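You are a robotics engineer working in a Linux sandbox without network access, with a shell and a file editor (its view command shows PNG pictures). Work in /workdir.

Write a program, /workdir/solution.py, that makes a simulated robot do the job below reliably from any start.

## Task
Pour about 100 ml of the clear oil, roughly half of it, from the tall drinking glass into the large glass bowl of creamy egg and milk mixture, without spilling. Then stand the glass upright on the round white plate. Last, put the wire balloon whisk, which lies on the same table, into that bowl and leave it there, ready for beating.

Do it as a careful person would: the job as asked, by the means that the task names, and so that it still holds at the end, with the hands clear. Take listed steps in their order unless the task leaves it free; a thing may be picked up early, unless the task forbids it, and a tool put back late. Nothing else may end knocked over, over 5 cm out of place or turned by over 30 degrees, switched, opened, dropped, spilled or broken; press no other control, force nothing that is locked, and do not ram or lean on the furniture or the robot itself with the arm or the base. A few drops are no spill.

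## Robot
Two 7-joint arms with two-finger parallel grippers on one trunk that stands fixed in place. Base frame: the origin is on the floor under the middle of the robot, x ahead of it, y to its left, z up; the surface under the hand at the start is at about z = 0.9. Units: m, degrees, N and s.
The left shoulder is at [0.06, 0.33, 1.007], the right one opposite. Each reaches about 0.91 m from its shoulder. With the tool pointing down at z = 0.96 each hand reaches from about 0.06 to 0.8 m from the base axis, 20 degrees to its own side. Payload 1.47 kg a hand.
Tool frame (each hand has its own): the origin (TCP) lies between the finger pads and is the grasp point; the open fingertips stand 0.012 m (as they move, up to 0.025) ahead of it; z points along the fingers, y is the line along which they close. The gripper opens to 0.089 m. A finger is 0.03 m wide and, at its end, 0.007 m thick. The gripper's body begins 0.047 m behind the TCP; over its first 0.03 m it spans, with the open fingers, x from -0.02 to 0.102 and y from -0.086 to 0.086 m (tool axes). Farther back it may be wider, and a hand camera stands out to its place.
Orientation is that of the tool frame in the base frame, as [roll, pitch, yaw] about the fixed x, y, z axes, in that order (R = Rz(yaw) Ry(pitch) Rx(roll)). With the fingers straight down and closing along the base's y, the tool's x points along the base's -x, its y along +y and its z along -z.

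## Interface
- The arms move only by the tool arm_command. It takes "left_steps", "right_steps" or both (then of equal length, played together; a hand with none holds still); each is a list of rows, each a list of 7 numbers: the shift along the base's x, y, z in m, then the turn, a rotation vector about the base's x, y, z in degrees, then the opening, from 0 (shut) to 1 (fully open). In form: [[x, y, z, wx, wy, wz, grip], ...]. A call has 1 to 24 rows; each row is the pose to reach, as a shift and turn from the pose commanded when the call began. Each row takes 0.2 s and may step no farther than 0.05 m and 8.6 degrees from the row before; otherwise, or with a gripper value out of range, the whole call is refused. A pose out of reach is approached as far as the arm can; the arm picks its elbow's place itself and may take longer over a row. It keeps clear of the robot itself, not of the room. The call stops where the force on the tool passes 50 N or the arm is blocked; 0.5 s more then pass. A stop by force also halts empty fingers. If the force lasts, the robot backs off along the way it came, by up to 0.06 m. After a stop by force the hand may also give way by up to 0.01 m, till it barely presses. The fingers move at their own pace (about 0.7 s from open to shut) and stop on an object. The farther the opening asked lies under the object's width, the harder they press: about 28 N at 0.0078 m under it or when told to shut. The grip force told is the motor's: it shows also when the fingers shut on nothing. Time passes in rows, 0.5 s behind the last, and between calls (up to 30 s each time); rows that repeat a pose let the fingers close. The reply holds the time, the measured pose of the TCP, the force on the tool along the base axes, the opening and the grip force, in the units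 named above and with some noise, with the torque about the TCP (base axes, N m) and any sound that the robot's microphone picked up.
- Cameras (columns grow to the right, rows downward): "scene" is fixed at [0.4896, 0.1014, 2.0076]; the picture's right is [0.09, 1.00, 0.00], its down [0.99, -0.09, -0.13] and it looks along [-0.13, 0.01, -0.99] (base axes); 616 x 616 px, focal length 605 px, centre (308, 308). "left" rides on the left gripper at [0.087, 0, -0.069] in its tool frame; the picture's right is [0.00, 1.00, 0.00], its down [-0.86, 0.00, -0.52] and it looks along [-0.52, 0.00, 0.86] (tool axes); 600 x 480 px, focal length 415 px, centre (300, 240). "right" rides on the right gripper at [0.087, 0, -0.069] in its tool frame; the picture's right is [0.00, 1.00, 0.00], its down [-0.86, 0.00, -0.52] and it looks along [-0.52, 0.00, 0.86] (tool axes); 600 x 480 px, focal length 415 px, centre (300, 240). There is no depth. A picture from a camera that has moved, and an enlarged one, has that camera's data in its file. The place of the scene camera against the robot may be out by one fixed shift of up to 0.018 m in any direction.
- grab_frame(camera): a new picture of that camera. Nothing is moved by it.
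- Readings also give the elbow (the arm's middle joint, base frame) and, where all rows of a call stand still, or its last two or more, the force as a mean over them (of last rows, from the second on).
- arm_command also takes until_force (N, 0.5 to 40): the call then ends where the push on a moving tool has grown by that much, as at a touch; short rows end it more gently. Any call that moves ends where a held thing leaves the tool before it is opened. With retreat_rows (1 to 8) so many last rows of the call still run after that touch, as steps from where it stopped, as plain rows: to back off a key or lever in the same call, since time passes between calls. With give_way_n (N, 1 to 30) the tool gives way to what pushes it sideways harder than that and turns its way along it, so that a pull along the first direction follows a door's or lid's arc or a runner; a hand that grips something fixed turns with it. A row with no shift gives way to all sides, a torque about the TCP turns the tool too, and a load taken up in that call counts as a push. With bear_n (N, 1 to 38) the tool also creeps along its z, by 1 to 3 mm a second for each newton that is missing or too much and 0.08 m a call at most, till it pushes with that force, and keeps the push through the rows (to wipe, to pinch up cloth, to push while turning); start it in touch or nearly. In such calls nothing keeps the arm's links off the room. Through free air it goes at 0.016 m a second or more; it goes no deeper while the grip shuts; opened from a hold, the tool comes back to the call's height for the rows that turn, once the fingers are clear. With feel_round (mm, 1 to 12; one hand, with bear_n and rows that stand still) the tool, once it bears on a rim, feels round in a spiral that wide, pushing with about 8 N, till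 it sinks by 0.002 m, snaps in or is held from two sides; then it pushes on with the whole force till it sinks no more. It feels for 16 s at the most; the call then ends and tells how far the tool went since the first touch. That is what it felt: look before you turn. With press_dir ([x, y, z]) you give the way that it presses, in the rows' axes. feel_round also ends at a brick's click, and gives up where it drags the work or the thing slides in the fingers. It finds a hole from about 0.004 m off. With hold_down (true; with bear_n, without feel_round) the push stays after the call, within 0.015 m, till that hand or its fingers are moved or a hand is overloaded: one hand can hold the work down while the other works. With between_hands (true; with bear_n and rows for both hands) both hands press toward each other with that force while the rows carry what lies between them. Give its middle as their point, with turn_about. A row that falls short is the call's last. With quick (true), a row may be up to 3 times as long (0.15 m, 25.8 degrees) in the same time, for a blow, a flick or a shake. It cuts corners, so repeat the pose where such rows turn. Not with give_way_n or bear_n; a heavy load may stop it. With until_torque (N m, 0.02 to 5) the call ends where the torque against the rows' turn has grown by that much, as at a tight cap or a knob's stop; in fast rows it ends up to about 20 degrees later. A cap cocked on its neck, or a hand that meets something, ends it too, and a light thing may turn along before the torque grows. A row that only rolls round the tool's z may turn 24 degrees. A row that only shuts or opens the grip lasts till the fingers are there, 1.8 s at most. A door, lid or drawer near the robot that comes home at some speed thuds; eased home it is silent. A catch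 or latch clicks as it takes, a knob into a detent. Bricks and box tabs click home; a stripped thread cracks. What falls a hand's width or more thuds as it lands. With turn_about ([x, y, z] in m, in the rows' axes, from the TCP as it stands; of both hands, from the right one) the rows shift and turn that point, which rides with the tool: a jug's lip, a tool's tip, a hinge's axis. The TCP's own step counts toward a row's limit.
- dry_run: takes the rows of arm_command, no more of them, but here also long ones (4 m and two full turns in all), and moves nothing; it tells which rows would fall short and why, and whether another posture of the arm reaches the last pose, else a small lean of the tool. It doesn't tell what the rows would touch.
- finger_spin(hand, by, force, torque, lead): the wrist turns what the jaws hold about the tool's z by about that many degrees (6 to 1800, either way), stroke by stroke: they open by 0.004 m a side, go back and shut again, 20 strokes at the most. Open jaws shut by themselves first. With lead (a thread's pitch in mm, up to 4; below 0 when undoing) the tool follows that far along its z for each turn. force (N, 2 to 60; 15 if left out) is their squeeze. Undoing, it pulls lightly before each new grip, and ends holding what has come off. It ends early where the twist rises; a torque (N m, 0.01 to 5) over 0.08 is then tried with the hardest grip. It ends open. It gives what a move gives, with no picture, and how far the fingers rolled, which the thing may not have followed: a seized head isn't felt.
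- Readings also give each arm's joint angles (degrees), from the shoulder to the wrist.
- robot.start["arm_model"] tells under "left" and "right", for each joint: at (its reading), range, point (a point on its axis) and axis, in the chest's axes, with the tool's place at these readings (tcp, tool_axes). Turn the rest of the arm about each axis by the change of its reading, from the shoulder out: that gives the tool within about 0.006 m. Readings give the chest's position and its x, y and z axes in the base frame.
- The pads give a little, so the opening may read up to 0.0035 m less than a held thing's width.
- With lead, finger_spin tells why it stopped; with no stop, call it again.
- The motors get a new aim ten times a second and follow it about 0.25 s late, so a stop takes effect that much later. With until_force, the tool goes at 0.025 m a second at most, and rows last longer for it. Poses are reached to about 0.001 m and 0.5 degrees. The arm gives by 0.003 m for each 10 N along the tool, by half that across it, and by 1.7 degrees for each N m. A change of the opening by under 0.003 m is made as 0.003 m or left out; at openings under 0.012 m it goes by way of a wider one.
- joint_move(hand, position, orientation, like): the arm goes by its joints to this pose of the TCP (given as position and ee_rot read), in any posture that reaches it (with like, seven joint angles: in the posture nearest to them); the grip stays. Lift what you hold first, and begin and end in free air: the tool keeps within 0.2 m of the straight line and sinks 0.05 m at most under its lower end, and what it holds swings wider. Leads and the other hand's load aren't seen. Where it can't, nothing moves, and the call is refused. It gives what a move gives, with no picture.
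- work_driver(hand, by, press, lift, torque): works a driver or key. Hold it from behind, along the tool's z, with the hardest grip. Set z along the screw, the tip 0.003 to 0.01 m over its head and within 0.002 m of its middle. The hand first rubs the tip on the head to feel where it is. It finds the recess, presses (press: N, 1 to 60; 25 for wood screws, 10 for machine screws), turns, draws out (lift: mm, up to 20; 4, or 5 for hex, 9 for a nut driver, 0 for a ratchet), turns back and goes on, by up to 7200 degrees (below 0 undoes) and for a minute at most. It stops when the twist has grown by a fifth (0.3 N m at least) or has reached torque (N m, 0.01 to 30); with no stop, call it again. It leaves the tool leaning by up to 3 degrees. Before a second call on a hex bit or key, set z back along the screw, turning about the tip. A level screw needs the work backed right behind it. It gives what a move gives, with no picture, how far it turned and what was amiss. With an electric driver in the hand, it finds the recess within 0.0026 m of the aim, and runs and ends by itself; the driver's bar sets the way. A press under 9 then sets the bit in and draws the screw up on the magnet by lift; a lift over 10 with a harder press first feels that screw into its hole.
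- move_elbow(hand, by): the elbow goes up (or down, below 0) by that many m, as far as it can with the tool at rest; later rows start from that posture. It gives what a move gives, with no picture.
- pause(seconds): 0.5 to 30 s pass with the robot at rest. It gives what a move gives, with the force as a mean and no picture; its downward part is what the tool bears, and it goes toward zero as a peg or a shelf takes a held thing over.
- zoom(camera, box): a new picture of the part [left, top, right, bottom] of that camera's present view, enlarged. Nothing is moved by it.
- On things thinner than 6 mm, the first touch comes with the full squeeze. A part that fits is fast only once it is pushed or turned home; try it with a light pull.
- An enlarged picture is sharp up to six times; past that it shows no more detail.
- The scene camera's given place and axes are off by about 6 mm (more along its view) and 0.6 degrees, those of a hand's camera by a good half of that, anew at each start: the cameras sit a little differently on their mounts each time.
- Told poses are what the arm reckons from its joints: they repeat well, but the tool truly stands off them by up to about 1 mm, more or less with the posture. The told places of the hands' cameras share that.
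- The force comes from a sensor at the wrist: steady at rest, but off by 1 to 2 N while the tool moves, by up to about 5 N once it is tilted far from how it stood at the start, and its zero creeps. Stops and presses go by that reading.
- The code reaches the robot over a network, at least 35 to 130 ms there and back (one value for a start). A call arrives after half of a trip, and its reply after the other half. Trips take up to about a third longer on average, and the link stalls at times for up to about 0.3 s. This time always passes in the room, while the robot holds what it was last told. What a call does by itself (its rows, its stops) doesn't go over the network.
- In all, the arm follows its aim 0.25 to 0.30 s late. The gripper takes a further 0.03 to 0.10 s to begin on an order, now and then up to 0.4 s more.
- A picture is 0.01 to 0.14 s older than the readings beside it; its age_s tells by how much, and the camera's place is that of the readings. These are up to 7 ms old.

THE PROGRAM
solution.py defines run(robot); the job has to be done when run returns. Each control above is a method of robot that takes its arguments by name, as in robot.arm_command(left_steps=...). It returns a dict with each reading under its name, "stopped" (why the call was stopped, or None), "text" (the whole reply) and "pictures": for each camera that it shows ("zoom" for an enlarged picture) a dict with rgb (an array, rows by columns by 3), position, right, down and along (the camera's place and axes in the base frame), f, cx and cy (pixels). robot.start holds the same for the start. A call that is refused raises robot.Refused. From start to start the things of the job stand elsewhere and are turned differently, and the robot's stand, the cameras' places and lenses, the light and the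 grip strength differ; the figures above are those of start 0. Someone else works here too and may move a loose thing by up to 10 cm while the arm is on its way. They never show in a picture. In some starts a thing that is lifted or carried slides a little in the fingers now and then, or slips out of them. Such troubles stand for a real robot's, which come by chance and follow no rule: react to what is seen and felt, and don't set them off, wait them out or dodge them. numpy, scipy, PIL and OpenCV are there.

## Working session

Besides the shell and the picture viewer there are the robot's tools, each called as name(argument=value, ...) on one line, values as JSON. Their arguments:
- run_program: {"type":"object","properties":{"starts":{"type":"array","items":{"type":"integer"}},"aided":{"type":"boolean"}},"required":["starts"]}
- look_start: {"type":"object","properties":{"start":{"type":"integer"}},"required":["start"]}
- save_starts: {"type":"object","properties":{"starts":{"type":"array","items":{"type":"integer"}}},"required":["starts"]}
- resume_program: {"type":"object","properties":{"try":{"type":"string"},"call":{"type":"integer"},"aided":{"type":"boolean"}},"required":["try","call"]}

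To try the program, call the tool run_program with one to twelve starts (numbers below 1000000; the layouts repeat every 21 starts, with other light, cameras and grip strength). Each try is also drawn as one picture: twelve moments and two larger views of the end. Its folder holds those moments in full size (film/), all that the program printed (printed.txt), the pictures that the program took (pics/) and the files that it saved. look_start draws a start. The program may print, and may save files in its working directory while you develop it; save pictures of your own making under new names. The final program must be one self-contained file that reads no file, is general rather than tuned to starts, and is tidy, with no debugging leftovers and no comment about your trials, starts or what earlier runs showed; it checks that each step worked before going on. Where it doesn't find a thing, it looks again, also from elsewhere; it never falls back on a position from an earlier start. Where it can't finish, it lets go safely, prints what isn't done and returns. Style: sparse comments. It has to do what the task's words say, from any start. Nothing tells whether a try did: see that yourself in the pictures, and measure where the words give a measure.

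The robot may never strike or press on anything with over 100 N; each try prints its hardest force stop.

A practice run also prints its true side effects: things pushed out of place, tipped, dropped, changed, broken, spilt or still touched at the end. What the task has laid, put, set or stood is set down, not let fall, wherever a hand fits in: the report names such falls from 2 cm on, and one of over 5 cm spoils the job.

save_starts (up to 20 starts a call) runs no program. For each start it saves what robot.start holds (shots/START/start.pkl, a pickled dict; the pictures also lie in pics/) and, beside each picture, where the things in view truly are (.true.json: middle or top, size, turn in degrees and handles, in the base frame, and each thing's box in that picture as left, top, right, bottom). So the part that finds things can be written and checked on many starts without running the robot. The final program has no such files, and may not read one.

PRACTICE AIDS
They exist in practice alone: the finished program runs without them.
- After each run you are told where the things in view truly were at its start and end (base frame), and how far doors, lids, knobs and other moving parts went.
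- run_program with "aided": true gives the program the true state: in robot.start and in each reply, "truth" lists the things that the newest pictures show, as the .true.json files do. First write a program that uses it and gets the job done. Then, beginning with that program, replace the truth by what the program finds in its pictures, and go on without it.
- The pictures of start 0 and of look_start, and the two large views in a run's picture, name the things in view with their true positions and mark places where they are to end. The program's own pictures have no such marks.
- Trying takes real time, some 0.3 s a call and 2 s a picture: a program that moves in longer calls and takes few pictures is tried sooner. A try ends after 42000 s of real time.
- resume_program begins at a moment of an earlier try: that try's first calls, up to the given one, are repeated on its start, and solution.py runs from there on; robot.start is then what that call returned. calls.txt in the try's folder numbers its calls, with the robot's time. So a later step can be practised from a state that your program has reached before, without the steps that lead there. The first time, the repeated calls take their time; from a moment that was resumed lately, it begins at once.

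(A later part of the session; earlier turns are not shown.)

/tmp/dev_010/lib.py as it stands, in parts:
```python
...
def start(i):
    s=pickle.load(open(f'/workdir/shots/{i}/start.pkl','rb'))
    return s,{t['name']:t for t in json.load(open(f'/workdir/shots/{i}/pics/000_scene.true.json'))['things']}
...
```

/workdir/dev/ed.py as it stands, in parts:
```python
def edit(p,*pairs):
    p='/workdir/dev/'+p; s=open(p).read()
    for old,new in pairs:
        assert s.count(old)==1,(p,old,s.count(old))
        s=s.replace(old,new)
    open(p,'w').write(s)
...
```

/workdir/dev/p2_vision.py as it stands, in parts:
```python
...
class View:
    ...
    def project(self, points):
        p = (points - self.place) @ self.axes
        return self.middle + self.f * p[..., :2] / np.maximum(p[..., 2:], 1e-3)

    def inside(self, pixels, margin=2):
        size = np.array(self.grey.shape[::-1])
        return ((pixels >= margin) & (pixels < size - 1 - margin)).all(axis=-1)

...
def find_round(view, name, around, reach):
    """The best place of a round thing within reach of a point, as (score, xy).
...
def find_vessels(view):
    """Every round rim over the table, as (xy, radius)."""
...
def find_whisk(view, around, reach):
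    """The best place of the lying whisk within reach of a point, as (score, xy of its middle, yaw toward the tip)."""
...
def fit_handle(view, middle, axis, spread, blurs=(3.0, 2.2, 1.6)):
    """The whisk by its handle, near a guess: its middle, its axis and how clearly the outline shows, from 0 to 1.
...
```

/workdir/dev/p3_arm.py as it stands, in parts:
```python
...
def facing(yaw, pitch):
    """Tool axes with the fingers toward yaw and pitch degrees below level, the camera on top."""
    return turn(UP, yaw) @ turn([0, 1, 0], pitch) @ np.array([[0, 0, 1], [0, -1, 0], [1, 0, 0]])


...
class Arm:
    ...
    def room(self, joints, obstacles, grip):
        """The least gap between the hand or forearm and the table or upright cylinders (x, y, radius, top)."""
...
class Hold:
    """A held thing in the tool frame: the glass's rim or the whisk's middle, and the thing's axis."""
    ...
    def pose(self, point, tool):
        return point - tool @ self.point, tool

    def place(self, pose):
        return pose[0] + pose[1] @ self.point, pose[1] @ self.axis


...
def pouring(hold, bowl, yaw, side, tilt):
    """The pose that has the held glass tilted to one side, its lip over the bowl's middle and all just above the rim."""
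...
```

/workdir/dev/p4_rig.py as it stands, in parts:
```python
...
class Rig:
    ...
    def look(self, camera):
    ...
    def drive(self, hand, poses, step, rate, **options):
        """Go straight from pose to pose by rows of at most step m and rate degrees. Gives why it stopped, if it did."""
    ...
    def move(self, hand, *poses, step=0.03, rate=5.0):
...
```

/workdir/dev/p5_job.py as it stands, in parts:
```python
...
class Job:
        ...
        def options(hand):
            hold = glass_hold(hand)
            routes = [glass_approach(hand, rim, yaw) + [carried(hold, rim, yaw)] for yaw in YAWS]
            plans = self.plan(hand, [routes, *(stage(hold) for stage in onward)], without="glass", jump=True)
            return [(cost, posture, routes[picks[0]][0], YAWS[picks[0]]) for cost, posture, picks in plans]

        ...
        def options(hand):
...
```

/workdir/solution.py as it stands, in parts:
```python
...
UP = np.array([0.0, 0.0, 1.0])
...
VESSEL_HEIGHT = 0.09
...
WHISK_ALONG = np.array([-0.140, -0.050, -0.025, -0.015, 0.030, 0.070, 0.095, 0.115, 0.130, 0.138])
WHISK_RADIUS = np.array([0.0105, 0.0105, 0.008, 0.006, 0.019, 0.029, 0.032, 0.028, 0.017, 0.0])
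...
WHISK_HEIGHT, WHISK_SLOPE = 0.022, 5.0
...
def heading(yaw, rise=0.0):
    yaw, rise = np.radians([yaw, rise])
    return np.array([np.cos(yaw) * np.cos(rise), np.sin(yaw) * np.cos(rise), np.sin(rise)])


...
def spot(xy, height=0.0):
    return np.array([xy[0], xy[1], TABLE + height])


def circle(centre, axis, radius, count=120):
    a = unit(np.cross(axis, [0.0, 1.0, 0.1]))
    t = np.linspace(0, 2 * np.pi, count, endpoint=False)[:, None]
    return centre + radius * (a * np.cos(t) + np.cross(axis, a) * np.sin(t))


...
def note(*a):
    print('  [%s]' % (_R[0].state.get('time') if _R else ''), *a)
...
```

```bash
cd /workdir/dev; cat p3_arm.py p4_rig.py
```

```text
# ---------------------------------------------------------------- planning

# Balls (x, y, z, radius) that stand for the hand, in the tool frame.
HAND = np.array([(0, 0.047, 0, 0.015), (0, -0.047, 0, 0.015), (0, 0.066, -0.07, 0.022), (0, -0.066, -0.07, 0.022),
                 (0, 0, -0.09, 0.04), (-0.035, 0, -0.095, 0.022), (0.087, 0, -0.085, 0.03),
                 (0, 0, -0.15, 0.045), (0, 0, -0.2, 0.045), (0, 0, -0.25, 0.05)])
# Postures from which the search for an arm's first pose sets out.
SEEDS = np.array([(20, -10, 0, 110, 0, 100, -130), (20, -10, 0, 110, 0, 100, 130), (20, -10, 0, 110, 0, 100, 0),
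                  (0, -10, 5, 140, 100, 60, -130), (0, -10, 5, 140, -100, 60, 130),
                  (0, -10, 5, 140, -80, -60, 50), (0, -10, 5, 140, 80, -60, -50)], float)


def facing(yaw, pitch):
    """Tool axes with the fingers toward yaw and pitch degrees below level, the camera on top."""
    return turn(UP, yaw) @ turn([0, 1, 0], pitch) @ np.array([[0, 0, 1], [0, -1, 0], [1, 0, 0]])


def swing(start, goal):
    """The least turn that takes one direction to another."""
    normal = np.cross(start, goal)
    return turn(normal, np.degrees(np.arctan2(np.linalg.norm(normal), start @ goal)))


def twist(start, goal):
    return Rotation.from_matrix(goal @ np.swapaxes(start, -1, -2)).as_rotvec()


class Arm:
    """An arm's kinematics, for many postures at once."""

    def __init__(self, start, hand):
        model = start["arm_model"][hand]
        chest, axes = np.array(start["chest position"]), np.array(start["chest axes"])
        self.at, self.range = np.array(model["at"]), np.array(model["range"])
        self.points, self.axes = chest + np.array(model["point"]) @ axes, unit(np.array(model["axis"]) @ axes)
        self.tcp, self.tool = chest + np.array(model["tcp"]) @ axes, (np.array(model["tool_axes"]) @ axes).T

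    def forward(self, joints):
        """The tool's places and axes, and each joint's point and axis."""
        rotation, shift = np.tile(np.eye(3), (len(joints), 1, 1)), np.zeros((len(joints), 3))
        points, axes = [], []
        for point, axis, angle in zip(self.points, self.axes, np.radians(joints - self.at).T):
            points.append(rotation @ point + shift)
            axes.append(rotation @ axis)
            rotation = rotation @ Rotation.from_rotvec(angle[:, None] * axis).as_matrix()
            shift = points[-1] - rotation @ point
        return rotation @ self.tcp + shift, rotation @ self.tool, np.stack(points, 1), np.stack(axes, 1)

    def follow(self, joints, place, tool, rounds):
        """Step toward the poses by the least joint motion, as the arm itself does."""
        for _ in range(rounds):
            tcp, now, points, axes = self.forward(joints)
            miss = np.hstack([place - tcp, 0.3 * twist(now, tool)])
            jacobian = np.dstack([np.cross(axes, tcp[:, None] - points), 0.3 * axes])
            square = np.swapaxes(jacobian, 1, 2) @ jacobian + 1e-5 * np.eye(6)
            step = np.degrees(jacobian @ np.linalg.solve(square, miss[..., None]))[..., 0]
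            step *= np.minimum(1, 20 / (np.abs(step).max(axis=1, keepdims=True) + 1e-9))
            joints = np.clip(joints + step, *self.range.T)
        return joints, np.linalg.norm(miss, axis=1), np.sqrt(np.linalg.eigvalsh(square)[:, 0])

    def room(self, joints, obstacles, grip):
        """The least gap between the hand or forearm and the table or upright cylinders (x, y, radius, top)."""
        tcp, tool, points, _ = self.forward(joints)
        forearm = [points[:, 3] + share * (points[:, 5] - points[:, 3]) for share in (0, 0.33, 0.66, 1)]
        hand = HAND[:, :3] - np.sign(HAND[:, :3]) * [0, (1 - grip) * JAW / 2, 0]
        balls = np.hstack([tcp[:, None] + hand @ np.swapaxes(tool, 1, 2), np.stack(forearm, 1)])
        beside = np.linalg.norm(balls[:, :, None, :2] - obstacles[:, :2], axis=-1) - obstacles[:, 2]
        above = balls[..., 2:] - obstacles[:, 3]
        gaps = np.minimum(np.hypot(np.maximum(beside, 0), np.maximum(above, 0)).min(axis=2), balls[..., 2] - TABLE)
        return (gaps - np.r_[HAND[:, 3], np.full(4, 0.06)]).min(axis=1)

    def plan(self, joints, stages, obstacles, jump, grip):
        """Choose one route (a list of poses) from each stage, so that the arm keeps away from its limits,
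        from stretched or folded postures and from obstacles. With jump, the first pose may be taken in any posture.
        Gives the workable choices, the best first, as (cost, first posture, route numbers)."""
        now = np.array([joints], float)
        joints = first = np.vstack([now, SEEDS]) if jump else now
        cost, chosen = np.zeros(len(joints)), np.zeros((len(joints), 0), int)
        for routes in stages:
            old, new = np.divmod(np.arange(len(joints) * len(routes)), len(routes))
            joints, first, cost, chosen = joints[old], first[old], cost[old], np.column_stack([chosen[old], new])
            least = np.full((4, len(joints)), np.inf)
            for poses in zip(*routes):
                place, tool = (np.array(part)[new] for part in zip(*poses))
                if jump:
                    joints = first = self.follow(joints, place, tool, 25)[0]
                    cost, jump = cost + np.linalg.norm(first - now, axis=1) / 1000, False
                tcp, axes = self.forward(joints)[:2]
                spin = twist(axes, tool)
                count = int(max(np.linalg.norm(place - tcp, axis=1).max() / 0.05, np.linalg.norm(spin, axis=1).max() / 0.25)) + 1
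                for share in np.arange(1, count + 1) / count:
                    before = joints
                    joints, miss, ease = self.follow(joints, tcp + share * (place - tcp),
                                                     Rotation.from_rotvec(share * spin).as_matrix() @ axes, 3)
                    cost = cost + np.linalg.norm(joints - before, axis=1) / 500
                    slack = np.minimum(joints - self.range[:, 0], self.range[:, 1] - joints).min(axis=1)
                    least = np.minimum(least, [(slack - 4) / 6, (ease - 0.01) / 0.015, np.where(miss < 0.004, np.inf, 0),
                                               self.room(joints, obstacles, grip) / 0.01])
            cost = cost + (1 / np.maximum(least, 1e-9)).sum(axis=0)
            keep = [i for i in np.argsort(cost)[:60] if cost[i] < 20]
            if not keep:
                return []
            joints, first, cost, chosen = joints[keep], first[keep], cost[keep], chosen[keep]
        return list(zip(cost, first, chosen))


@dataclass
class Hold:
    """A held thing in the tool frame: the glass's rim or the whisk's middle, and the thing's axis."""
    name: str
    hand: str
    point: np.ndarray
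    axis: np.ndarray
    width: float = 0.0
    taken_at: tuple = None
    taken_from: np.ndarray = None

    def pose(self, point, tool):
        return point - tool @ self.point, tool

    def place(self, pose):
        return pose[0] + pose[1] @ self.point, pose[1] @ self.axis


def park_routes(hand, start):
    """To the parking place, with the camera looking over the table: directly, or rolling either way round."""
    parked = PARKING[hand], facing(-20 * np.sign(PARKING[hand][1]), 25)
    direct = Rotation.from_rotvec(twist(start[1], parked[1]) / 2).as_matrix() @ start[1]
    return [[((start[0] + parked[0]) / 2 + [0.03, 0, 0], tool), parked] for tool in (direct, facing(90, 70), facing(-90, 70))]


def glass_hold(hand):
    tool = facing(0, GLASS_PITCH)
    return Hold("glass", hand, tool.T @ [0.005, 0, 0.043], tool.T @ UP)


def upright(hold, rim, yaw):
    """The pose that has the held glass upright with its rim at that point."""
    tool = facing(yaw, GLASS_PITCH)
    return hold.pose(rim, swing(tool @ hold.axis, UP) @ tool)


def pouring(hold, bowl, yaw, side, tilt):
    """The pose that has the held glass tilted to one side, its lip over the bowl's middle and all just above the rim."""
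    tip = turn(heading(yaw), side * tilt)
    out = side * np.cross(heading(yaw), UP)
    tcp, tool = hold.pose(-tip @ out * RIMS["glass"][0], tip @ upright(hold, UP, yaw)[1])
    foot = tip @ (-GLASS_HEIGHT * UP - 0.006 * out)
    lowest = min(0, foot[2], tcp[2] + (HAND[:, :3] @ tool[2] - HAND[:, 3]).min())
    return tcp + spot(bowl, RIMS["bowl"][1] + 0.018 - lowest), tool


def glass_approach(hand, rim, yaw):
    """From above and behind the glass to the grasp."""
    return [upright(glass_hold(hand), rim - back * heading(yaw) + up * UP, yaw)
            for back, up in ((0.13, 0.2), (0.13, 0.09), (0.12, 0), (0.06, 0), (0, 0))]


def carried(hold, xy, yaw, rise=0.0):
    return upright(hold, spot(xy, CARRY_HEIGHT + GLASS_HEIGHT + rise), yaw)


def pour_route(hold, bowl, yaw, side):
    tilts = [pouring(hold, bowl, yaw, side, tilt) for tilt in (0, 35, 72, 35, 0)]
    over = carried(hold, hold.place(tilts[0])[0], yaw)
    return [over, *tilts, over]


def stand_route(hold, xy, yaw):
    """Down onto the plate, back from the glass and up."""
    rim = spot(xy, PLATE_FLOOR + GLASS_HEIGHT)
    return [carried(hold, xy, yaw)] + [upright(hold, rim - back * heading(yaw) + up * UP, yaw)
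                                       for back, up in ((0, 0), (0.1, 0.01), (0.1, 0.2))]


def overlook(xy, yaw, height):
    """The pose that has the hand's camera looking straight down on a place."""
    return spot(xy, height - 0.1) - 0.04 * heading(yaw), facing(yaw, 59)


def whisk_approach(middle, yaw, pitch):
    """From a view of the whole whisk down to the end of its handle."""
    grasp = spot(middle, 0.03) + WHISK_GRASP * heading(yaw)
    return [overlook(middle, yaw, 0.36)] + [(grasp + up * UP, facing(yaw, pitch)) for up in (0.13, 0.05, 0)]


def whisk_hold(hand, middle, yaw, pose):
    return Hold("whisk", hand, pose[1].T @ (spot(middle, WHISK_HEIGHT) - pose[0]), pose[1].T @ heading(yaw, WHISK_SLOPE))


def leaning(hold, bowl, yaw, height):
    """The pose that has the whisk slanting as it rests in the bowl, with its balloon so high over the table."""
    axis = heading(yaw, -WHISK_LEAN)
    tool = swing(facing(yaw, 80) @ hold.axis, axis) @ facing(yaw, 80)
    return hold.pose(spot(bowl, height) + 0.037 * heading(yaw) - BALLOON * axis, tool)


def raised(hold, pose):
    """The pose lifted, if need be, till the held whisk's balloon clears the bowl's rim."""
    middle, axis = hold.place(pose)
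    return pose[0] + max(TABLE + BALLOON_CLEAR - (middle + BALLOON * axis)[2], 0) * UP, pose[1]


def whisk_route(hold, bowl, yaw):
    over, rest = leaning(hold, bowl, yaw, BALLOON_CLEAR), leaning(hold, bowl, yaw, BALLOON_REST)
    return [over, rest, (rest[0] - 0.09 * rest[1][:, 2], rest[1])]


# ---------------------------------------------------------------- the robot

class Trouble(Exception):
    """A step didn't go as it should."""


class Refusal(Trouble):
    """The robot refused a call; nothing has moved."""


class Rig:
    def __init__(self, robot):
        self.robot = robot
        self.state = dict(robot.start)
        self.arms = {hand: Arm(robot.start, hand) for hand in OTHER}
        self.grip = dict.fromkeys(OTHER, 1.0)
        self.mounts = {camera: np.zeros(4) for camera in ("scene", *OTHER)}
        self.mount_fit = dict.fromkeys(OTHER, 0.4)

    def call(self, control, **arguments):
        try:
            reply = getattr(self.robot, control)(**arguments)
        except self.robot.Refused as refusal:
            raise Refusal(f"{control} was refused: {refusal}") from None
        self.state.update(reply)
        return reply

    def pose(self, hand):
        return (np.array(self.state[hand + "_position"]),
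                Rotation.from_euler("xyz", self.state[hand + "_ee_rot"], degrees=True).as_matrix())

    def joints(self, hand):
        return self.state[hand + "_joint angles"]

    def opening(self, hand):
        return self.state[hand + "_opening"]

    def look(self, camera):
        picture = self.call("grab_frame", camera=camera)["pictures"][camera]
        if camera != "scene" and self.mount_fit[camera] < 0.9 and self.opening(camera) > JAW - 0.0005:
            mount, share = camera_mount(View(picture), *self.pose(camera))
            note("mount", camera, mount, share)
            if share > self.mount_fit[camera]:
                self.mounts[camera], self.mount_fit[camera] = mount, share
        return View(picture, self.mounts[camera])

    def drive(self, hand, poses, step, rate, **options):
        """Go straight from pose to pose by rows of at most step m and rate degrees. Gives why it stopped, if it did."""
        path = [self.pose(hand)]
        for place, tool in poses:
            start, axes = path[-1]
            spin = twist(axes, tool)
            count = int(max(np.linalg.norm(place - start) / step, np.degrees(np.linalg.norm(spin)) / rate)) + 1
            path += [(start + share * (place - start), Rotation.from_rotvec(share * spin).as_matrix() @ axes)
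                     for share in np.arange(1, count + 1) / count]
        for at in range(0, len(path) - 1, 24):
            start, axes = path[at]
            rows = [np.r_[place - start, np.degrees(twist(axes, tool)), self.grip[hand]].tolist()
                    for place, tool in path[at + 1:at + 25]]
            stopped = self.call("arm_command", **{hand + "_steps": rows}, **options)["stopped"]
            if stopped:
                return stopped
        return None

    def move(self, hand, *poses, step=0.03, rate=5.0):
        stopped = self.drive(hand, poses, step, rate)
        if stopped:
            raise Trouble(stopped)
        place, tool = self.pose(hand)
        note("at", hand, place, self.joints(hand), "miss", place - poses[-1][0], np.degrees(twist(tool, poses[-1][1])))
        if np.linalg.norm(place - poses[-1][0]) > 0.008 or np.linalg.norm(twist(tool, poses[-1][1])) > 0.05:
            raise Trouble(f"the {hand} hand fell short of its aim")

    def lower(self, hand, depth, force):
        """Go down till the tool touches. Gives whether it did."""
        place, tool = self.pose(hand)
        stopped = self.drive(hand, [(place - depth * UP, tool)], 0.0025, 1.0, until_force=force)
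        note("lower", stopped, self.pose(hand)[0], self.state[hand + "_ft_force"])
        return bool(stopped)

    def try_jump(self, hand, pose, posture):
        """Go to a pose by the joints. Gives whether the robot accepted that."""
        angles = Rotation.from_matrix(pose[1]).as_euler("xyz", degrees=True)
        try:
            stopped = self.call("joint_move", hand=hand, position=pose[0].tolist(), orientation=angles.tolist(),
                                like=[float(angle) for angle in posture])["stopped"]
        except Refusal as refusal:
            note("REFUSED", refusal)
            return False
        note("jump", hand, self.joints(hand), np.round(posture))
        if stopped:
            raise Trouble(stopped)
        return True

    def set_grip(self, hand, grip):
        self.grip[hand] = grip
        self.call("arm_command", **{hand + "_steps": [[0, 0, 0, 0, 0, 0, grip]] * 4})
```

```bash
cd /workdir/dev; cat debug.py; cat sum.sh; head -c 28000 p5_job.py
```

```text
np.set_printoptions(precision=4, suppress=True, linewidth=220)
_R = []
_N = {'drinking glass': 'glass', 'large glass mixing bowl': 'bowl', 'side plate': 'plate', 'balloon whisk': 'whisk'}
_T = {}
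def note(*a):
    print('  [%s]' % (_R[0].state.get('time') if _R else ''), *a)
_call = Rig.call
def _logged(self, control, **k):
    _R[:] = [self]
    r = _call(self, control, **k)
    for t in r.get('truth') or []:
        n = _N.get(t['name'])
        if n:
            c = np.array(t['centre'])
            if n not in _T or np.linalg.norm(c - _T[n]) > 0.004:
                _T[n] = c
                note('      TRUE', n, c, {k: v for k, v in t.items() if k in ('yaw', 'tilt', 'turn', 'yaw_deg', 'tilt_deg')})
    return r
Rig.call = _logged
WEIGH = 6
def weigh(job, what):
    if not WEIGH:
        return
    h = job.hold.hand; out = []
    for i in range(WEIGH):
        r = job.rig.call('arm_command', **{h + '_steps': [[0, 0, 0.002, 0, 0, 0, job.rig.grip[h]]] + [[0] * 6 + [job.rig.grip[h]]] * 4})
        out.append(r[h + '_mean force'][2])
    note('WEIGHT', what, np.mean(out).round(3), (np.std(out) / len(out) ** .5).round(3))
def snapshot(job):
    for c in ('scene', 'left', 'right'):
        job.rig.look(c)
def stood(job, hand, stands):
    view = job.rig.look(hand)
    rim, axis, share = fit_rim(view, stands, UP, 3.0)
    note("stood", rim, axis, share, "FINAL", oil_volume(job.depth or 0) - oil_volume(oil_depth(view, rim, 0.012) or 0))
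#!/bin/bash
for d in /workdir/runs/$1_start*; do echo "== $d"; grep -h "${2:-Trouble\|FULL\|FINAL\|WEIGHT\|Done\|Not done\|vessels\|shifts\|enter\|REFUSED\|balloon\|rests\|Error}" $d/printed.txt | cut -c1-220; done


# ---------------------------------------------------------------- the job

class Job:
    def __init__(self, robot):
        self.rig = Rig(robot)
        self.places = {}
        self.whisk_yaw = 0.0
        self.doubted = set()
        self.vessels = None
        self.hold = None
        self.depth = None
        self.regrasps = 0
        self.whisk_taken = False

    # Finding things

    def spot_in(self, views, name, around, reach):
        """Note where a thing is, by the picture that shows it best. Gives whether any does."""
        found = (find_whisk(view, around, reach) if name == "whisk" else (*find_round(view, name, around, reach), self.whisk_yaw)
                 for view in views)
        score, xy, yaw = max(found, key=lambda seen: seen[0])
        note("spot", name, round(score, 2), xy, yaw, reach)
        if score < SURE[name][2 if reach > NARROW else int(distance(xy, around) > 0.008)]:
            return False
        self.places[name], self.whisk_yaw = xy, yaw
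        return True

    def free_hands(self):
        return [hand for hand in OTHER if not self.hold or self.hold.hand != hand]

    def locate(self, name):
        """Look where the thing was, then over the whole table, then, if both hands are free, from close by."""
        if name not in self.doubted:
            if name in self.places and self.spot_in([self.rig.look("scene")], name, self.places[name], NARROW):
                return
            if self.spot_in([self.rig.look(camera) for camera in ("scene", *self.free_hands())], name, MIDDLE, 0.7):
                return
        self.doubted.discard(name)
        for hand in () if self.hold else OTHER:
            found = any(self.search_at(hand, name, np.array([x, y * np.sign(PARKING[hand][1])])) for x, y in LOOKOUTS)
            self.park(hand)
            if found:
                return
        raise Trouble(f"the {name} was not found")

    def search_at(self, hand, name, xy):
        return self.jump(hand, overlook(xy, 0, 0.42)) and self.spot_in([self.rig.look(hand)], name, xy, 0.3)

    def survey(self, *names):
        for hand in self.free_hands():
            self.park(hand)
        if self.vessels is None:
            self.learn_table()
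        for name in names:
            self.locate(name)

    def learn_table(self):
        """Line the scene camera up with the hands' cameras, and note the vessels that aren't part of the job."""
        scene, *close = (self.rig.look(camera) for camera in ("scene", *OTHER))
        rough = {name: self.places[name] for name in RIMS if self.spot_in([scene], name, MIDDLE, 0.7)}
        seen = [(find_round(view, name, xy, 0.045), xy) for name, xy in rough.items() for view in close]
        shifts = [there - xy for (score, there), xy in seen if score > 0.5]
        note("shifts", np.round(shifts, 4).tolist())
        if shifts:
            self.rig.mounts["scene"][:3] = scene.axes.T @ np.r_[np.median(shifts, axis=0), 0]
        rims = find_vessels(scene) + [(xy, radius) for view in close for xy, radius in find_vessels(view)
                                      if not scene.inside(scene.project(circle(spot(xy, VESSEL_HEIGHT), UP, radius))).all()]
        self.vessels = [(*xy, radius + 0.01, TABLE + VESSEL_HEIGHT + 0.01) for xy, radius in rims
                        if all(distance(xy, at) > RIMS[name][0] + radius - 0.03 for name, at in rough.items())]
        note("vessels", np.round(self.vessels, 3).tolist())
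        self.spot_in([self.rig.look("scene")], "whisk", MIDDLE, 0.7)

    def has_moved(self, name):
        """Look again at a round thing that a hand is near. Gives whether it has left its place."""
        before = self.places[name]
        if not self.spot_in([self.rig.look(camera) for camera in ("scene", *OTHER)], name, before, NARROW):
            raise Trouble(f"the {name} is no longer in sight")
        return distance(before, self.places[name]) > 0.015

    # Planning

    def plan(self, hand, stages, without=None, jump=False, grip=1.0):
        far_side = PARKING[OTHER[hand]]
        obstacles = [(0, 0, 0.06, 2), (0.06, far_side[1], 0.12, 2), (*far_side[:2], 0.12, 2), *(self.vessels or [])]
        for name, xy in self.places.items():
            if name == without:
                continue
            if name == "whisk":
                obstacles += [(*(xy + along * heading(self.whisk_yaw)[:2]), radius + 0.01, TABLE + 2 * radius)
                              for along, radius in zip(WHISK_ALONG, WHISK_RADIUS)]
            else:
                obstacles.append((*xy, RIMS[name][0] + 0.003, TABLE + RIMS[name][1]))
        return self.rig.arms[hand].plan(self.rig.joints(hand), stages, np.array(obstacles), jump, grip)

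    def park(self, hand):
        """Take an empty hand up and out of the way."""
        rig = self.rig
        place, tool = rig.pose(hand)
        if np.linalg.norm(place - PARKING[hand]) < 0.02:
            return
        if place[2] < TABLE + 0.25:
            rig.drive(hand, [(spot(place, 0.26), tool)], 0.025, 5.0)
        routes = park_routes(hand, rig.pose(hand))
        plans = self.plan(hand, [routes])
        note("park", hand, [(round(cost, 2), picks) for cost, _, picks in plans])
        if plans:
            rig.drive(hand, routes[plans[0][2][0]], 0.035, 7.0)
        elif not self.jump(hand, routes[0][-1]):
            rig.drive(hand, [(PARKING[hand], tool)], 0.035, 7.0)
        note("parked", hand, rig.pose(hand)[0], rig.joints(hand))
        if rig.grip[hand] < 1:
            rig.set_grip(hand, 1.0)

    def jump(self, hand, pose):
        return any(self.rig.try_jump(hand, pose, posture) for _, posture, _ in self.plan(hand, [[[pose]]], jump=True))

    def enter(self, name, options):
        """Bring a hand to the start of the best way to a thing. options(hand) lists (cost, posture, pose, choice)."""
        for hand in ("left", "right") if self.places[name][1] > 0.1 else ("right", "left"):
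            for cost, posture, pose, choice in sorted(options(hand), key=lambda option: option[0]):
                if self.rig.try_jump(hand, pose, posture):
                    note("enter", name, hand, cost, choice)
                    return hand, choice
        raise Trouble(f"no safe way to the {name} was found")

    def best(self, choices, *stages):
        """The choice whose route, in the first stage, suits the holding arm best."""
        plans = self.plan(self.hold.hand, [stage(self.hold) for stage in stages], without=self.hold.name)
        if not plans:
            raise Trouble(f"no safe way on with the {self.hold.name} was found")
        note("best", plans[0][0], choices[plans[0][2][0]])
        return choices[plans[0][2][0]]

    def pour_routes(self, hold):
        return [pour_route(hold, self.places["bowl"], yaw, side) for yaw, side in POURS]

    def stand_routes(self, hold):
        return [stand_route(hold, self.places["plate"], yaw) for yaw in YAWS]

    def whisk_routes(self, hold):
        return [whisk_route(hold, self.places["bowl"], yaw) for yaw in YAWS]

    # Holding

    def close_on(self, hold, grip, width):
        hold.taken_at, hold.taken_from = self.rig.pose(hold.hand), self.places[hold.name]
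        self.rig.set_grip(hold.hand, grip)
        hold.width = self.rig.opening(hold.hand)
        note("grip", hold.name, hold.width)
        if abs(hold.width - width) > 0.006:
            raise Trouble(f"the fingers missed the {hold.name}")
        self.hold = hold

    def still_held(self):
        return abs(self.rig.opening(self.hold.hand) - self.hold.width) < 0.009

    def check_hold(self):
        """See how the held thing sits in the fingers now. Gives the picture if it shows that clearly."""
        hold = self.hold
        view = self.rig.look(hold.hand)
        if not self.still_held():
            raise Trouble(f"the {hold.name} has left the fingers")
        tcp, tool = pose = self.rig.pose(hold.hand)
        if hold.name == "glass":
            point, axis, fit = fit_held_rim(view, *hold.place(pose), tool[:, 2])
        else:
            point, axis, fit = fit_handle(view, *hold.place(pose), [0.008, 0.001, 0.004, 0.7, 9])
        note("held", hold.name, tool.T @ (point - tcp), tool.T @ axis, round(fit, 2), self.rig.opening(hold.hand))
        if fit < 0.62:
            if abs(self.rig.opening(hold.hand) - hold.width) > 0.0008:
                raise Trouble(f"the {hold.name} has shifted in the fingers and does not show clearly")
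            return None
        hold.width = self.rig.opening(hold.hand)
        turned = np.degrees(np.linalg.norm(tool.T @ axis - hold.axis)) > (1.5 if hold.name == "glass" else 12)
        if turned:
            hold.axis = tool.T @ axis
        if hold.name == "whisk":
            point += WHISK_GRASP * (axis - tool @ hold.axis)
        hold.point = tool.T @ (point - tcp)
        return view

    def let_go(self, grip):
        self.rig.set_grip(self.hold.hand, grip)
        self.hold = None

    def back_off(self, hand):
        """Draw open fingers back from the glass, if they are about it."""
        tcp, tool = self.rig.pose(hand)
        gap = distance(tcp, self.places.get("glass", [9, 9]))
        if gap < 0.08 and tcp[2] < TABLE + GLASS_HEIGHT + 0.04:
            self.rig.drive(hand, [(tcp - (0.11 - gap) * heading(bearing(tool[:, 2])) + 0.008 * UP, tool)], 0.012, 5.0)

    # The glass

    def take_glass(self, *onward):
        self.survey("glass", "bowl", "plate")
        rim = spot(self.places["glass"], GLASS_HEIGHT)

        def options(hand):
            hold = glass_hold(hand)
            routes = [glass_approach(hand, rim, yaw) + [carried(hold, rim, yaw)] for yaw in YAWS]
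            plans = self.plan(hand, [routes, *(stage(hold) for stage in onward)], without="glass", jump=True)
            return [(cost, posture, routes[picks[0]][0], YAWS[picks[0]]) for cost, posture, picks in plans]

        hand, yaw = self.enter("glass", options)
        view = self.rig.look(hand)
        if not self.spot_in([view], "glass", rim, NARROW):
            self.doubted.add("glass")
            raise Trouble("the glass does not show from close by")
        if distance(rim, self.places["glass"]) > 0.03:
            raise Trouble("the glass has been moved")
        rim = self.confirm_glass(view, spot(self.places["glass"], GLASS_HEIGHT), 0.015)
        for station, slack in enumerate((0.012, 0.012, 0.008, 0.004), 1):
            self.rig.move(hand, glass_approach(hand, rim, yaw)[station], step=0.02)
            rim = self.confirm_glass(self.rig.look(hand), rim, slack)
            if station == 1 and self.has_moved("bowl"):
                raise Trouble("the bowl has been moved")
        tcp, tool = self.rig.pose(hand)
        self.close_on(Hold("glass", hand, tool.T @ (rim - tcp), tool.T @ UP), 0.5, 0.076)
        self.rig.move(hand, (tcp + 0.015 * UP, tool), step=0.005)
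        self.check_hold()
        self.rig.move(hand, carried(self.hold, rim, yaw), step=0.02)

    def confirm_glass(self, view, rim, slack):
        seen, _, fit = fit_rim(view, rim, UP, 0.2)
        note("rim", seen, round(fit, 2))
        if fit < 0.55 or distance(seen, rim) > slack or abs(seen[2] - rim[2]) > 0.012:
            raise Trouble("the glass is not where it was")
        self.places["glass"] = seen[:2]
        return seen

    def glass_has_slid(self):
        """Whether the fingers are so far off their place on the glass that it is to be taken anew."""
        slide = np.linalg.norm(self.hold.point - glass_hold(self.hold.hand).point)
        return slide > (0.013 if self.regrasps < 2 else 0.026)

    def check_pouring_hold(self):
        self.check_hold()
        if self.glass_has_slid():
            raise Trouble("the glass has slid in the fingers")

    def level(self, least):
        """The oil's depth under the rim of the held glass, read at several heights; None unless they agree."""
        hold, depths, agreeing = self.hold, [], []
        pose = self.rig.pose(hold.hand)
        xy, yaw = hold.place(pose)[0], bearing(pose[1][:, 2])
        for rise in (0.04, 0.02, 0.0, 0.03, 0.06, 0.01):
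            self.rig.move(hold.hand, carried(hold, xy, yaw, rise), step=0.01)
            self.rig.call("pause", seconds=1)
            view = self.check_hold()
            depth = view and oil_depth(view, hold.place(self.rig.pose(hold.hand))[0], least)
            if depth:
                depths.append(depth)
                agreeing = max(([other for other in depths if abs(other - one) < 0.002] for one in depths), key=len)
            if len(agreeing) == 3:
                break
        return np.median(agreeing) if len(agreeing) > 1 else None

    def tip(self, yaw, side, start, end, rate):
        tilts = np.linspace(start, end, int(abs(end - start) / rate) + 2)
        self.rig.move(self.hold.hand, *(pouring(self.hold, self.places["bowl"], yaw, side, tilt) for tilt in tilts), step=0.01)

    def pour_down_to(self, ml):
        """Carry the glass to the bowl and tilt it till so much oil is left."""
        hold = self.hold
        brim, tilt = tilt_for(oil_volume(self.depth)) - 6, tilt_for(ml)
        for _ in range(4):
            self.check_pouring_hold()
            yaw, side = self.best(POURS, self.pour_routes, self.stand_routes)
            over = pour_route(hold, self.places["bowl"], yaw, side)[0]
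            self.rig.move(hold.hand, over, step=0.02, rate=4.0)
            if self.has_moved("bowl"):
                continue
            self.check_pouring_hold()
            weigh(self, "before")
            self.tip(yaw, side, 0, brim - 8, 2.0)
            if not self.has_moved("bowl"):
                break
            self.rig.move(hold.hand, over, step=0.01, rate=2.0)
        else:
            raise Trouble("the bowl keeps moving")
        self.check_pouring_hold()
        self.tip(yaw, side, brim - 8, brim, 1.5)
        self.tip(yaw, side, brim, tilt - 3, 0.6)
        self.check_hold()
        self.tip(yaw, side, tilt - 3, tilt, 0.6)
        self.rig.call("pause", seconds=6)
        self.tip(yaw, side, tilt, brim, 1.5)
        self.rig.call("pause", seconds=2)
        self.tip(yaw, side, brim, 0, 2.0)
        self.rig.move(hold.hand, over, step=0.01)
        weigh(self, "after")
        note("TILT", tilt)

    def pour_oil(self):
        if self.hold and self.glass_has_slid():
            self.regrasps += 1
            self.put_back()
        if not self.hold:
            self.take_glass(self.pour_routes, self.stand_routes)
        self.depth = self.depth or self.level(0.012)
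        if not self.depth:
            print("The oil's level does not show; taking the amount wanted for half of it.")
            self.depth = depth_for(2 * WANTED)
        full = oil_volume(self.depth)
        self.locate("bowl")
        for extra in (0, 8, 16):
            self.pour_down_to(full - WANTED - extra)
            depth = self.level(self.depth - 0.002)
            if not depth:
                print("The oil's level does not show after pouring; the amount goes by the tilt alone.")
                return
            note("FULL", full, "POURED", full - oil_volume(depth))
            if full - oil_volume(depth) > WANTED - 9:
                break
        print(f"Poured about {full - oil_volume(depth):.0f} ml of {full:.0f} ml.")

    def set_glass(self, xy, floor, yaw):
        """Ease the glass down from just above a place, and let go of it once it stands there."""
        hold, rig, hand = self.hold, self.rig, self.hold.hand
        rim = spot(xy, floor + GLASS_HEIGHT)
        self.check_hold()
        rig.move(hand, upright(hold, rim + 0.012 * UP, yaw), step=0.006)
        touched = rig.lower(hand, 0.022, 3)
        self.check_hold()
        stands, axis = hold.place(rig.pose(hand))
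        note("stands", stands, axis)
        if not touched or abs(stands[2] - rim[2]) > 0.005 or axis[2] < np.cos(np.radians(6)):
            raise Trouble("the glass did not come to stand as it should")
        self.let_go(1.0)
        self.places["glass"] = stands[:2]
        self.back_off(hand)
        stood(self, hand, stands)

    def stand_glass(self):
        if not self.hold:
            self.take_glass(self.stand_routes)
        hold, rig, hand = self.hold, self.rig, self.hold.hand
        self.locate("plate")
        for _ in range(4):
            self.check_hold()
            yaw = self.best(YAWS, self.stand_routes)
            over = carried(hold, self.places["plate"], yaw)
            rig.move(hand, over, step=0.02, rate=4.0)
            if self.has_moved("plate"):
                continue
            self.check_hold()
            rig.move(hand, upright(hold, spot(self.places["plate"], GLASS_HEIGHT + 0.045), yaw), step=0.015)
            if not self.has_moved("plate"):
                break
            rig.move(hand, over, step=0.02)
        else:
            raise Trouble("the plate keeps moving")
        self.set_glass(self.places["plate"], PLATE_FLOOR, yaw)
        self.survey("plate", "glass")
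        if distance(self.places["glass"], self.places["plate"]) > 0.035:
            raise Trouble("the glass does not stand on the plate's middle")

    # The whisk

    def take_whisk(self):
        def options(hand):
            found = []
            for pitch in (38, 45, 52, 60, 68, 75):
                route = whisk_approach(self.places["whisk"], self.whisk_yaw, pitch)
                hold = whisk_hold(hand, self.places["whisk"], self.whisk_yaw, route[-1])
                route.append((route[-1][0] + 0.15 * UP, route[-1][1]))
                plans = self.plan(hand, [[route], self.whisk_routes(hold)], without="whisk", jump=True, grip=WHISK_GRIP)
                found += [(cost, posture, route[0], pitch) for cost, posture, _ in plans[:3]]
            return found

        for _ in range(4):
            hand, pitch = self.enter("whisk", options)
            middle, yaw = self.places["whisk"], self.whisk_yaw
            view = self.rig.look(hand)
            if not self.spot_in([view], "whisk", middle, NARROW):
                self.doubted.add("whisk")
                raise Trouble("the whisk does not show from close by")
            if distance(middle, self.places["whisk"]) < 0.02 and heading(yaw) @ heading(self.whisk_yaw) > 0.99:
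                break
            self.park(hand)
        else:
            raise Trouble("the whisk keeps moving")
        self.confirm_whisk(view)
        self.rig.grip[hand] = WHISK_GRIP
        for station, step in enumerate((0.03, 0.02, 0.008), 1):
            self.rig.move(hand, whisk_approach(self.places["whisk"], self.whisk_yaw, pitch)[station], step=step)
            self.confirm_whisk(self.rig.look(hand))
        tcp, tool = pose = self.rig.pose(hand)
        self.close_on(whisk_hold(hand, self.places["whisk"], self.whisk_yaw, pose), 0.0, 0.021)
        self.whisk_taken = True
        clear = tcp + self.way_out() + 0.004 * UP
        self.rig.move(hand, (clear, tool), (clear + 0.146 * UP, tool), step=0.02)

    def way_out(self):
        """The shift that takes the lying whisk out from under the bowl's flare."""
        spokes = self.places["whisk"] + WHISK_ALONG[:, None] * heading(self.whisk_yaw)[:2] - self.places["bowl"]
        overlap = RIMS["bowl"][0] + WHISK_RADIUS + 0.015 - np.linalg.norm(spokes, axis=1)
        return max(overlap.max(), 0) * np.r_[unit(spokes[overlap.argmax()]), 0]

    def confirm_whisk(self, view):
        middle, axis, fit = fit_handle(view, spot(self.places["whisk"], WHISK_HEIGHT), heading(self.whisk_yaw, WHISK_SLOPE),
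                                       [0.006, 0.003, 0.001, 1.5, 0.5], blurs=(1.2, 1.2))
        note("handle", middle, bearing(axis), round(fit, 2))
        if fit < 0.45:
            raise Trouble("the whisk is not where it was")
        self.places["whisk"], self.whisk_yaw = middle[:2], bearing(axis)

    def in_bowl(self, middle, axis):
        balloon = middle + BALLOON * axis
        note("balloon", balloon - spot(self.places["bowl"]), np.degrees(np.arcsin(axis[2])))
        return distance(balloon, self.places["bowl"]) < 0.085 and balloon[2] < TABLE + 0.075

    def whisk_rests_in_bowl(self):
        """Unless the whisk plainly lies on the table, look into the bowl from close by."""
        bowl = self.places["bowl"]
        score, xy, _ = find_whisk(self.rig.look("scene"), MIDDLE, 0.7)
        note("lying", score, xy)
        if score > 0.3 and distance(xy, bowl) > RIMS["bowl"][0]:
            return False
        for hand in OTHER:
            if self.jump(hand, overlook(bowl - [0.04, 0], 0, 0.42)):
                middle, axis, fit = find_leaning_whisk(self.rig.look(hand), bowl)
                note("leaning", middle, axis, fit)
                self.park(hand)
                return fit > 0.58 and self.in_bowl(middle, axis)
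        return False

    def leave_whisk(self):
        if not self.hold:
            self.survey("bowl")
            if self.whisk_taken and self.whisk_rests_in_bowl():
                return
            self.locate("whisk")
            self.take_whisk()
        hold, rig, hand = self.hold, self.rig, self.hold.hand
        self.locate("bowl")
        for _ in range(4):
            self.check_hold()
            yaw = self.best(YAWS, self.whisk_routes)
            over = whisk_route(hold, self.places["bowl"], yaw)[0]
            rig.move(hand, raised(hold, rig.pose(hand)), over, step=0.025, rate=4.0)
            if not self.has_moved("bowl"):
                break
        else:
            raise Trouble("the bowl keeps moving")
        for height in (0.11, BALLOON_REST + 0.025):
            self.check_hold()
            rig.move(hand, leaning(hold, self.places["bowl"], yaw, height), step=0.012)
        rig.lower(hand, 0.03, 2)
        self.check_hold()
        if not self.in_bowl(*hold.place(rig.pose(hand))):
            raise Trouble("the whisk did not reach the bowl's bottom")
        self.let_go(WHISK_GRIP)
        tcp, tool = rig.pose(hand)
        rig.move(hand, (tcp - 0.09 * tool[:, 2], tool), step=0.015)
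        middle, _ = hold.place((tcp, tool))
        middle, axis, fit = fit_handle(rig.look(hand), middle - 0.005 * UP, heading(yaw, -20), [0.012, 0.004, 0.004, 2, 2])
        note("rests", middle, round(fit, 2))
        self.park(hand)
        if fit < 0.45 or not self.in_bowl(middle, axis):
            raise Trouble("the whisk does not show in the bowl")

    # Getting out of trouble

    def recover(self, set_down):
        """Take what is still held back over the place it came from, or down onto it, and free hands out of the way."""
        if self.hold and not self.still_held():
            self.hold = None
        if self.hold:
            hold, (place, tool) = self.hold, self.hold.taken_at
            tcp, now = self.rig.pose(hold.hand)
            if hold.name == "glass":
                route = [carried(hold, xy, bearing(axes[:, 2]))
                         for xy, axes in ((hold.place((tcp, now))[0], now), (hold.taken_from, tool))]
            else:
                route = [(spot(tcp, 0.25), now), (place + 0.15 * UP, tool)]
            self.rig.drive(hold.hand, route, 0.015, 2.5)
            if set_down:
                self.put_back()
        for hand in self.free_hands():
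            if self.rig.grip[hand] < 1:
                self.rig.set_grip(hand, 1.0)
            self.back_off(hand)
            self.park(hand)

    def put_back(self):
        """Set what is held down where it came from; the hand is over that place."""
        hold, (place, tool) = self.hold, self.hold.taken_at
        if hold.name == "glass":
            yaw = bearing(tool[:, 2])
            self.check_hold()
            self.rig.move(hold.hand, upright(hold, spot(hold.taken_from, GLASS_HEIGHT + 0.04), yaw), step=0.015)
            self.set_glass(hold.taken_from, 0.0, yaw)
        else:
            self.rig.move(hold.hand, (place + 0.04 * UP, tool), step=0.015)
            self.rig.lower(hold.hand, 0.05, 3)
            self.let_go(WHISK_GRIP)


def attempt(job, step):
    for again in range(12):
        try:
            if again:
                job.recover(set_down=again % 3 == 0)
            step()
            return True
        except Trouble as trouble:
            print(f"Trouble: {trouble}.")
    return False


def run(robot):
    job = Job(robot)
    steps = [("pouring the oil", job.pour_oil), ("standing the glass on the plate", job.stand_glass),
             ("putting the whisk into the bowl", job.leave_whisk)]
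    while steps and attempt(job, steps[0][1]):
        steps.pop(0)
    if steps:
        attempt(job, lambda: job.recover(set_down=True))
        print("Not done: " + ", ".join(name for name, _ in steps) + ".")
    else:
        print("Done.")
        snapshot(job)
```

```bash
cd /workdir/dev; cat > final.sh <<'EOF'
#!/bin/bash
cd /workdir/dev
cat p1_head.py p2_vision.py p3_arm.py p4_rig.py p5_job.py | grep -v -E '^\s*(note|weigh|stood|snapshot)\(' > ../solution.py
python3 -m py_compile ../solution.py && wc -l ../solution.py
EOF
chmod +x final.sh; ./final.sh; cd ..; grep -n -E 'note\(|weigh\(|stood|snapshot|truth|open\(' solution.py
python3 -m pyflakes solution.py 2>&1 | head
python3 - <<'EOF'
import ast,re,collections
src=open('/workdir/solution.py').read()
t=ast.parse(src)
# unused top-level / method names
names=collections.Counter(re.findall(r'[A-Za-z_]\w*',src))
for n in ast.walk(t):
    if isinstance(n,(ast.FunctionDef,ast.ClassDef)) and names[n.name]<2: print('unused def',n.name)
for n in t.body:
    if isinstance(n,ast.Assign):
        for x in ast.walk(n.targets[0]):
            if isinstance(x,ast.Name) and names[x.id]<2: print('unused const',x.id)
for f in ast.walk(t):
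    if isinstance(f,ast.FunctionDef):
        st={x.id for x in ast.walk(f) if isinstance(x,ast.Name) and isinstance(x.ctx,ast.Store)}|{a.arg for a in f.args.args}
        ld={x.id for x in ast.walk(f) if isinstance(x,ast.Name) and isinstance(x.ctx,ast.Load)}
        u=st-ld-{'_','self'}
        if u: print(f.name,u)
print(max(map(len,src.splitlines())), sum(len(l)>125 for l in src.splitlines()))
EOF
```

```text
1217 ../solution.py
python3.13: No module named pyflakes
enter {'cost'}
129 6
```

```bash
cd /workdir/dev; cat ed.py; awk 'length>120{print FILENAME":"FNR": "$0}' p*.py | grep -v 'note('
```

```text
def edit(p,*pairs):
    p='/workdir/dev/'+p; s=open(p).read()
    for old,new in pairs:
        assert s.count(old)==1,(p,old,s.count(old))
        s=s.replace(old,new)
    open(p,'w').write(s)
def between(p,a,b):
    s=open('/workdir/dev/'+p).read(); i=s.index(a); return s[i:s.index(b,i)]
p2_vision.py:144:     widening = (np.interp(along + 0.005, WHISK_ALONG, WHISK_RADIUS) - np.interp(along - 0.005, WHISK_ALONG, WHISK_RADIUS)) / 0.01
p2_vision.py:291:     ends = np.vstack([np.column_stack([along[i] + 0 * arc, radius[i] * np.cos(arc), radius[i] * np.sin(arc)]) for i in (0, -1)])
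p3_arm.py:92:                 count = int(max(np.linalg.norm(place - tcp, axis=1).max() / 0.05, np.linalg.norm(spin, axis=1).max() / 0.25)) + 1
p3_arm.py:99:                     least = np.minimum(least, [(slack - 4) / 6, (ease - 0.01) / 0.015, np.where(miss < 0.004, np.inf, 0),
p3_arm.py:131:     return [[((start[0] + parked[0]) / 2 + [0.03, 0, 0], tool), parked] for tool in (direct, facing(90, 70), facing(-90, 70))]
p3_arm.py:146:     """The pose that has the held glass tilted to one side, its lip over the bowl's middle and all just above the rim."""
p3_arm.py:190:     return Hold("whisk", hand, pose[1].T @ (spot(middle, WHISK_HEIGHT) - pose[0]), pose[1].T @ heading(yaw, WHISK_SLOPE))
p5_job.py:21:         found = (find_whisk(view, around, reach) if name == "whisk" else (*find_round(view, name, around, reach), self.whisk_yaw)
p5_job.py:69:                                       if not scene.inside(scene.project(circle(spot(xy, VESSEL_HEIGHT), UP, radius))).all()]
p5_job.py:263:         self.rig.move(self.hold.hand, *(pouring(self.hold, self.places["bowl"], yaw, side, tilt) for tilt in tilts), step=0.01)
p5_job.py:404:         middle, axis, fit = fit_handle(view, spot(self.places["whisk"], WHISK_HEIGHT), heading(self.whisk_yaw, WHISK_SLOPE),
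p5_job.py:460:         middle, axis, fit = fit_handle(rig.look(hand), middle - 0.005 * UP, heading(yaw, -20), [0.012, 0.004, 0.004, 2, 2])
```

```bash
cd /workdir/dev; python3 - <<'EOF'
exec(open('ed.py').read())
edit('p2_vision.py',
 ("""    widening = (np.interp(along + 0.005, WHISK_ALONG, WHISK_RADIUS) - np.interp(along - 0.005, WHISK_ALONG, WHISK_RADIUS)) / 0.01
""","""    ahead, behind = (np.interp(along + offset, WHISK_ALONG, WHISK_RADIUS) for offset in (0.005, -0.005))
    widening = (ahead - behind) / 0.01
"""),
 ("""    ends = np.vstack([np.column_stack([along[i] + 0 * arc, radius[i] * np.cos(arc), radius[i] * np.sin(arc)]) for i in (0, -1)])
""","""    ends = np.vstack([np.column_stack([along[i] + 0 * arc, radius[i] * np.cos(arc), radius[i] * np.sin(arc)])
                      for i in (0, -1)])
"""))
edit('p3_arm.py',
 ("""                count = int(max(np.linalg.norm(place - tcp, axis=1).max() / 0.05, np.linalg.norm(spin, axis=1).max() / 0.25)) + 1
""","""                count = int(np.linalg.norm([(place - tcp) / 0.05, spin / 0.25], axis=-1).max()) + 1
"""),
 ("""                    least = np.minimum(least, [(slack - 4) / 6, (ease - 0.01) / 0.015, np.where(miss < 0.004, np.inf, 0),
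                                               self.room(joints, obstacles, grip) / 0.01])
""","""                    reached, room = np.where(miss < 0.004, np.inf, 0), self.room(joints, obstacles, grip)
                    least = np.minimum(least, [(slack - 4) / 6, (ease - 0.01) / 0.015, reached, room / 0.01])
"""),
 ("""    return [[((start[0] + parked[0]) / 2 + [0.03, 0, 0], tool), parked] for tool in (direct, facing(90, 70), facing(-90, 70))]
""","""    halfway = (start[0] + parked[0]) / 2 + [0.03, 0, 0]
    return [[(halfway, tool), parked] for tool in (direct, facing(90, 70), facing(-90, 70))]
"""),
 ('"""The pose that has the held glass tilted to one side, its lip over the bowl\'s middle and all just above the rim."""',
  '"""The pose that has the held glass tilted to one side, its lip over the bowl\'s middle, all just above the rim."""'),
 ("""    return Hold("whisk", hand, pose[1].T @ (spot(middle, WHISK_HEIGHT) - pose[0]), pose[1].T @ heading(yaw, WHISK_SLOPE))
""","""    tcp, tool = pose
    return Hold("whisk", hand, tool.T @ (spot(middle, WHISK_HEIGHT) - tcp), tool.T @ heading(yaw, WHISK_SLOPE))
"""))
edit('p4_rig.py',
 ("""        stopped = self.drive(hand, [(place - depth * UP, tool)], 0.0025, 1.0, until_force=force)
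        note("lower", stopped, self.pose(hand)[0], self.state[hand + "_ft_force"])
        return bool(stopped)
""","""        return bool(self.drive(hand, [(place - depth * UP, tool)], 0.0025, 1.0, until_force=force))
"""),
 ("except Refusal as refusal:\n            note(\"REFUSED\", refusal)\n","except Refusal:\n            note(\"REFUSED\")\n"))
edit('p5_job.py',
 ("""        found = (find_whisk(view, around, reach) if name == "whisk" else (*find_round(view, name, around, reach), self.whisk_yaw)
                 for view in views)
""","""        found = (find_whisk(view, around, reach) if name == "whisk"
                 else (*find_round(view, name, around, reach), self.whisk_yaw) for view in views)
"""),
 ("""        rims = find_vessels(scene) + [(xy, radius) for view in close for xy, radius in find_vessels(view)
                                      if not scene.inside(scene.project(circle(spot(xy, VESSEL_HEIGHT), UP, radius))).all()]
""","""        rims = find_vessels(scene)
        rims += [(xy, radius) for view in close for xy, radius in find_vessels(view)
                 if not scene.inside(scene.project(circle(spot(xy, VESSEL_HEIGHT), UP, radius))).all()]
"""),
 ("""        self.rig.move(self.hold.hand, *(pouring(self.hold, self.places["bowl"], yaw, side, tilt) for tilt in tilts), step=0.01)
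""","""        poses = [pouring(self.hold, self.places["bowl"], yaw, side, tilt) for tilt in tilts]
        self.rig.move(self.hold.hand, *poses, step=0.01)
"""),
 ("""        middle, axis, fit = fit_handle(view, spot(self.places["whisk"], WHISK_HEIGHT), heading(self.whisk_yaw, WHISK_SLOPE),
                                       [0.006, 0.003, 0.001, 1.5, 0.5], blurs=(1.2, 1.2))
""","""        guess = spot(self.places["whisk"], WHISK_HEIGHT), heading(self.whisk_yaw, WHISK_SLOPE)
        middle, axis, fit = fit_handle(view, *guess, [0.006, 0.003, 0.001, 1.5, 0.5], blurs=(1.2, 1.2))
"""),
 ("""        middle, _ = hold.place((tcp, tool))
        middle, axis, fit = fit_handle(rig.look(hand), middle - 0.005 * UP, heading(yaw, -20), [0.012, 0.004, 0.004, 2, 2])
""","""        guess = hold.place((tcp, tool))[0] - 0.005 * UP, heading(yaw, -20)
        middle, axis, fit = fit_handle(rig.look(hand), *guess, [0.012, 0.004, 0.004, 2, 2])
"""),
 ("for cost, posture, pose, choice in sorted(options(hand)","for _, posture, pose, choice in sorted(options(hand)"),
 ('note("enter", name, hand, cost, choice)','note("enter", name, hand, choice)'))
EOF
./final.sh; awk 'length>120' ../solution.py | wc -l; cp ../solution.py final_v1.py
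```

```text
1222 ../solution.py
0
```

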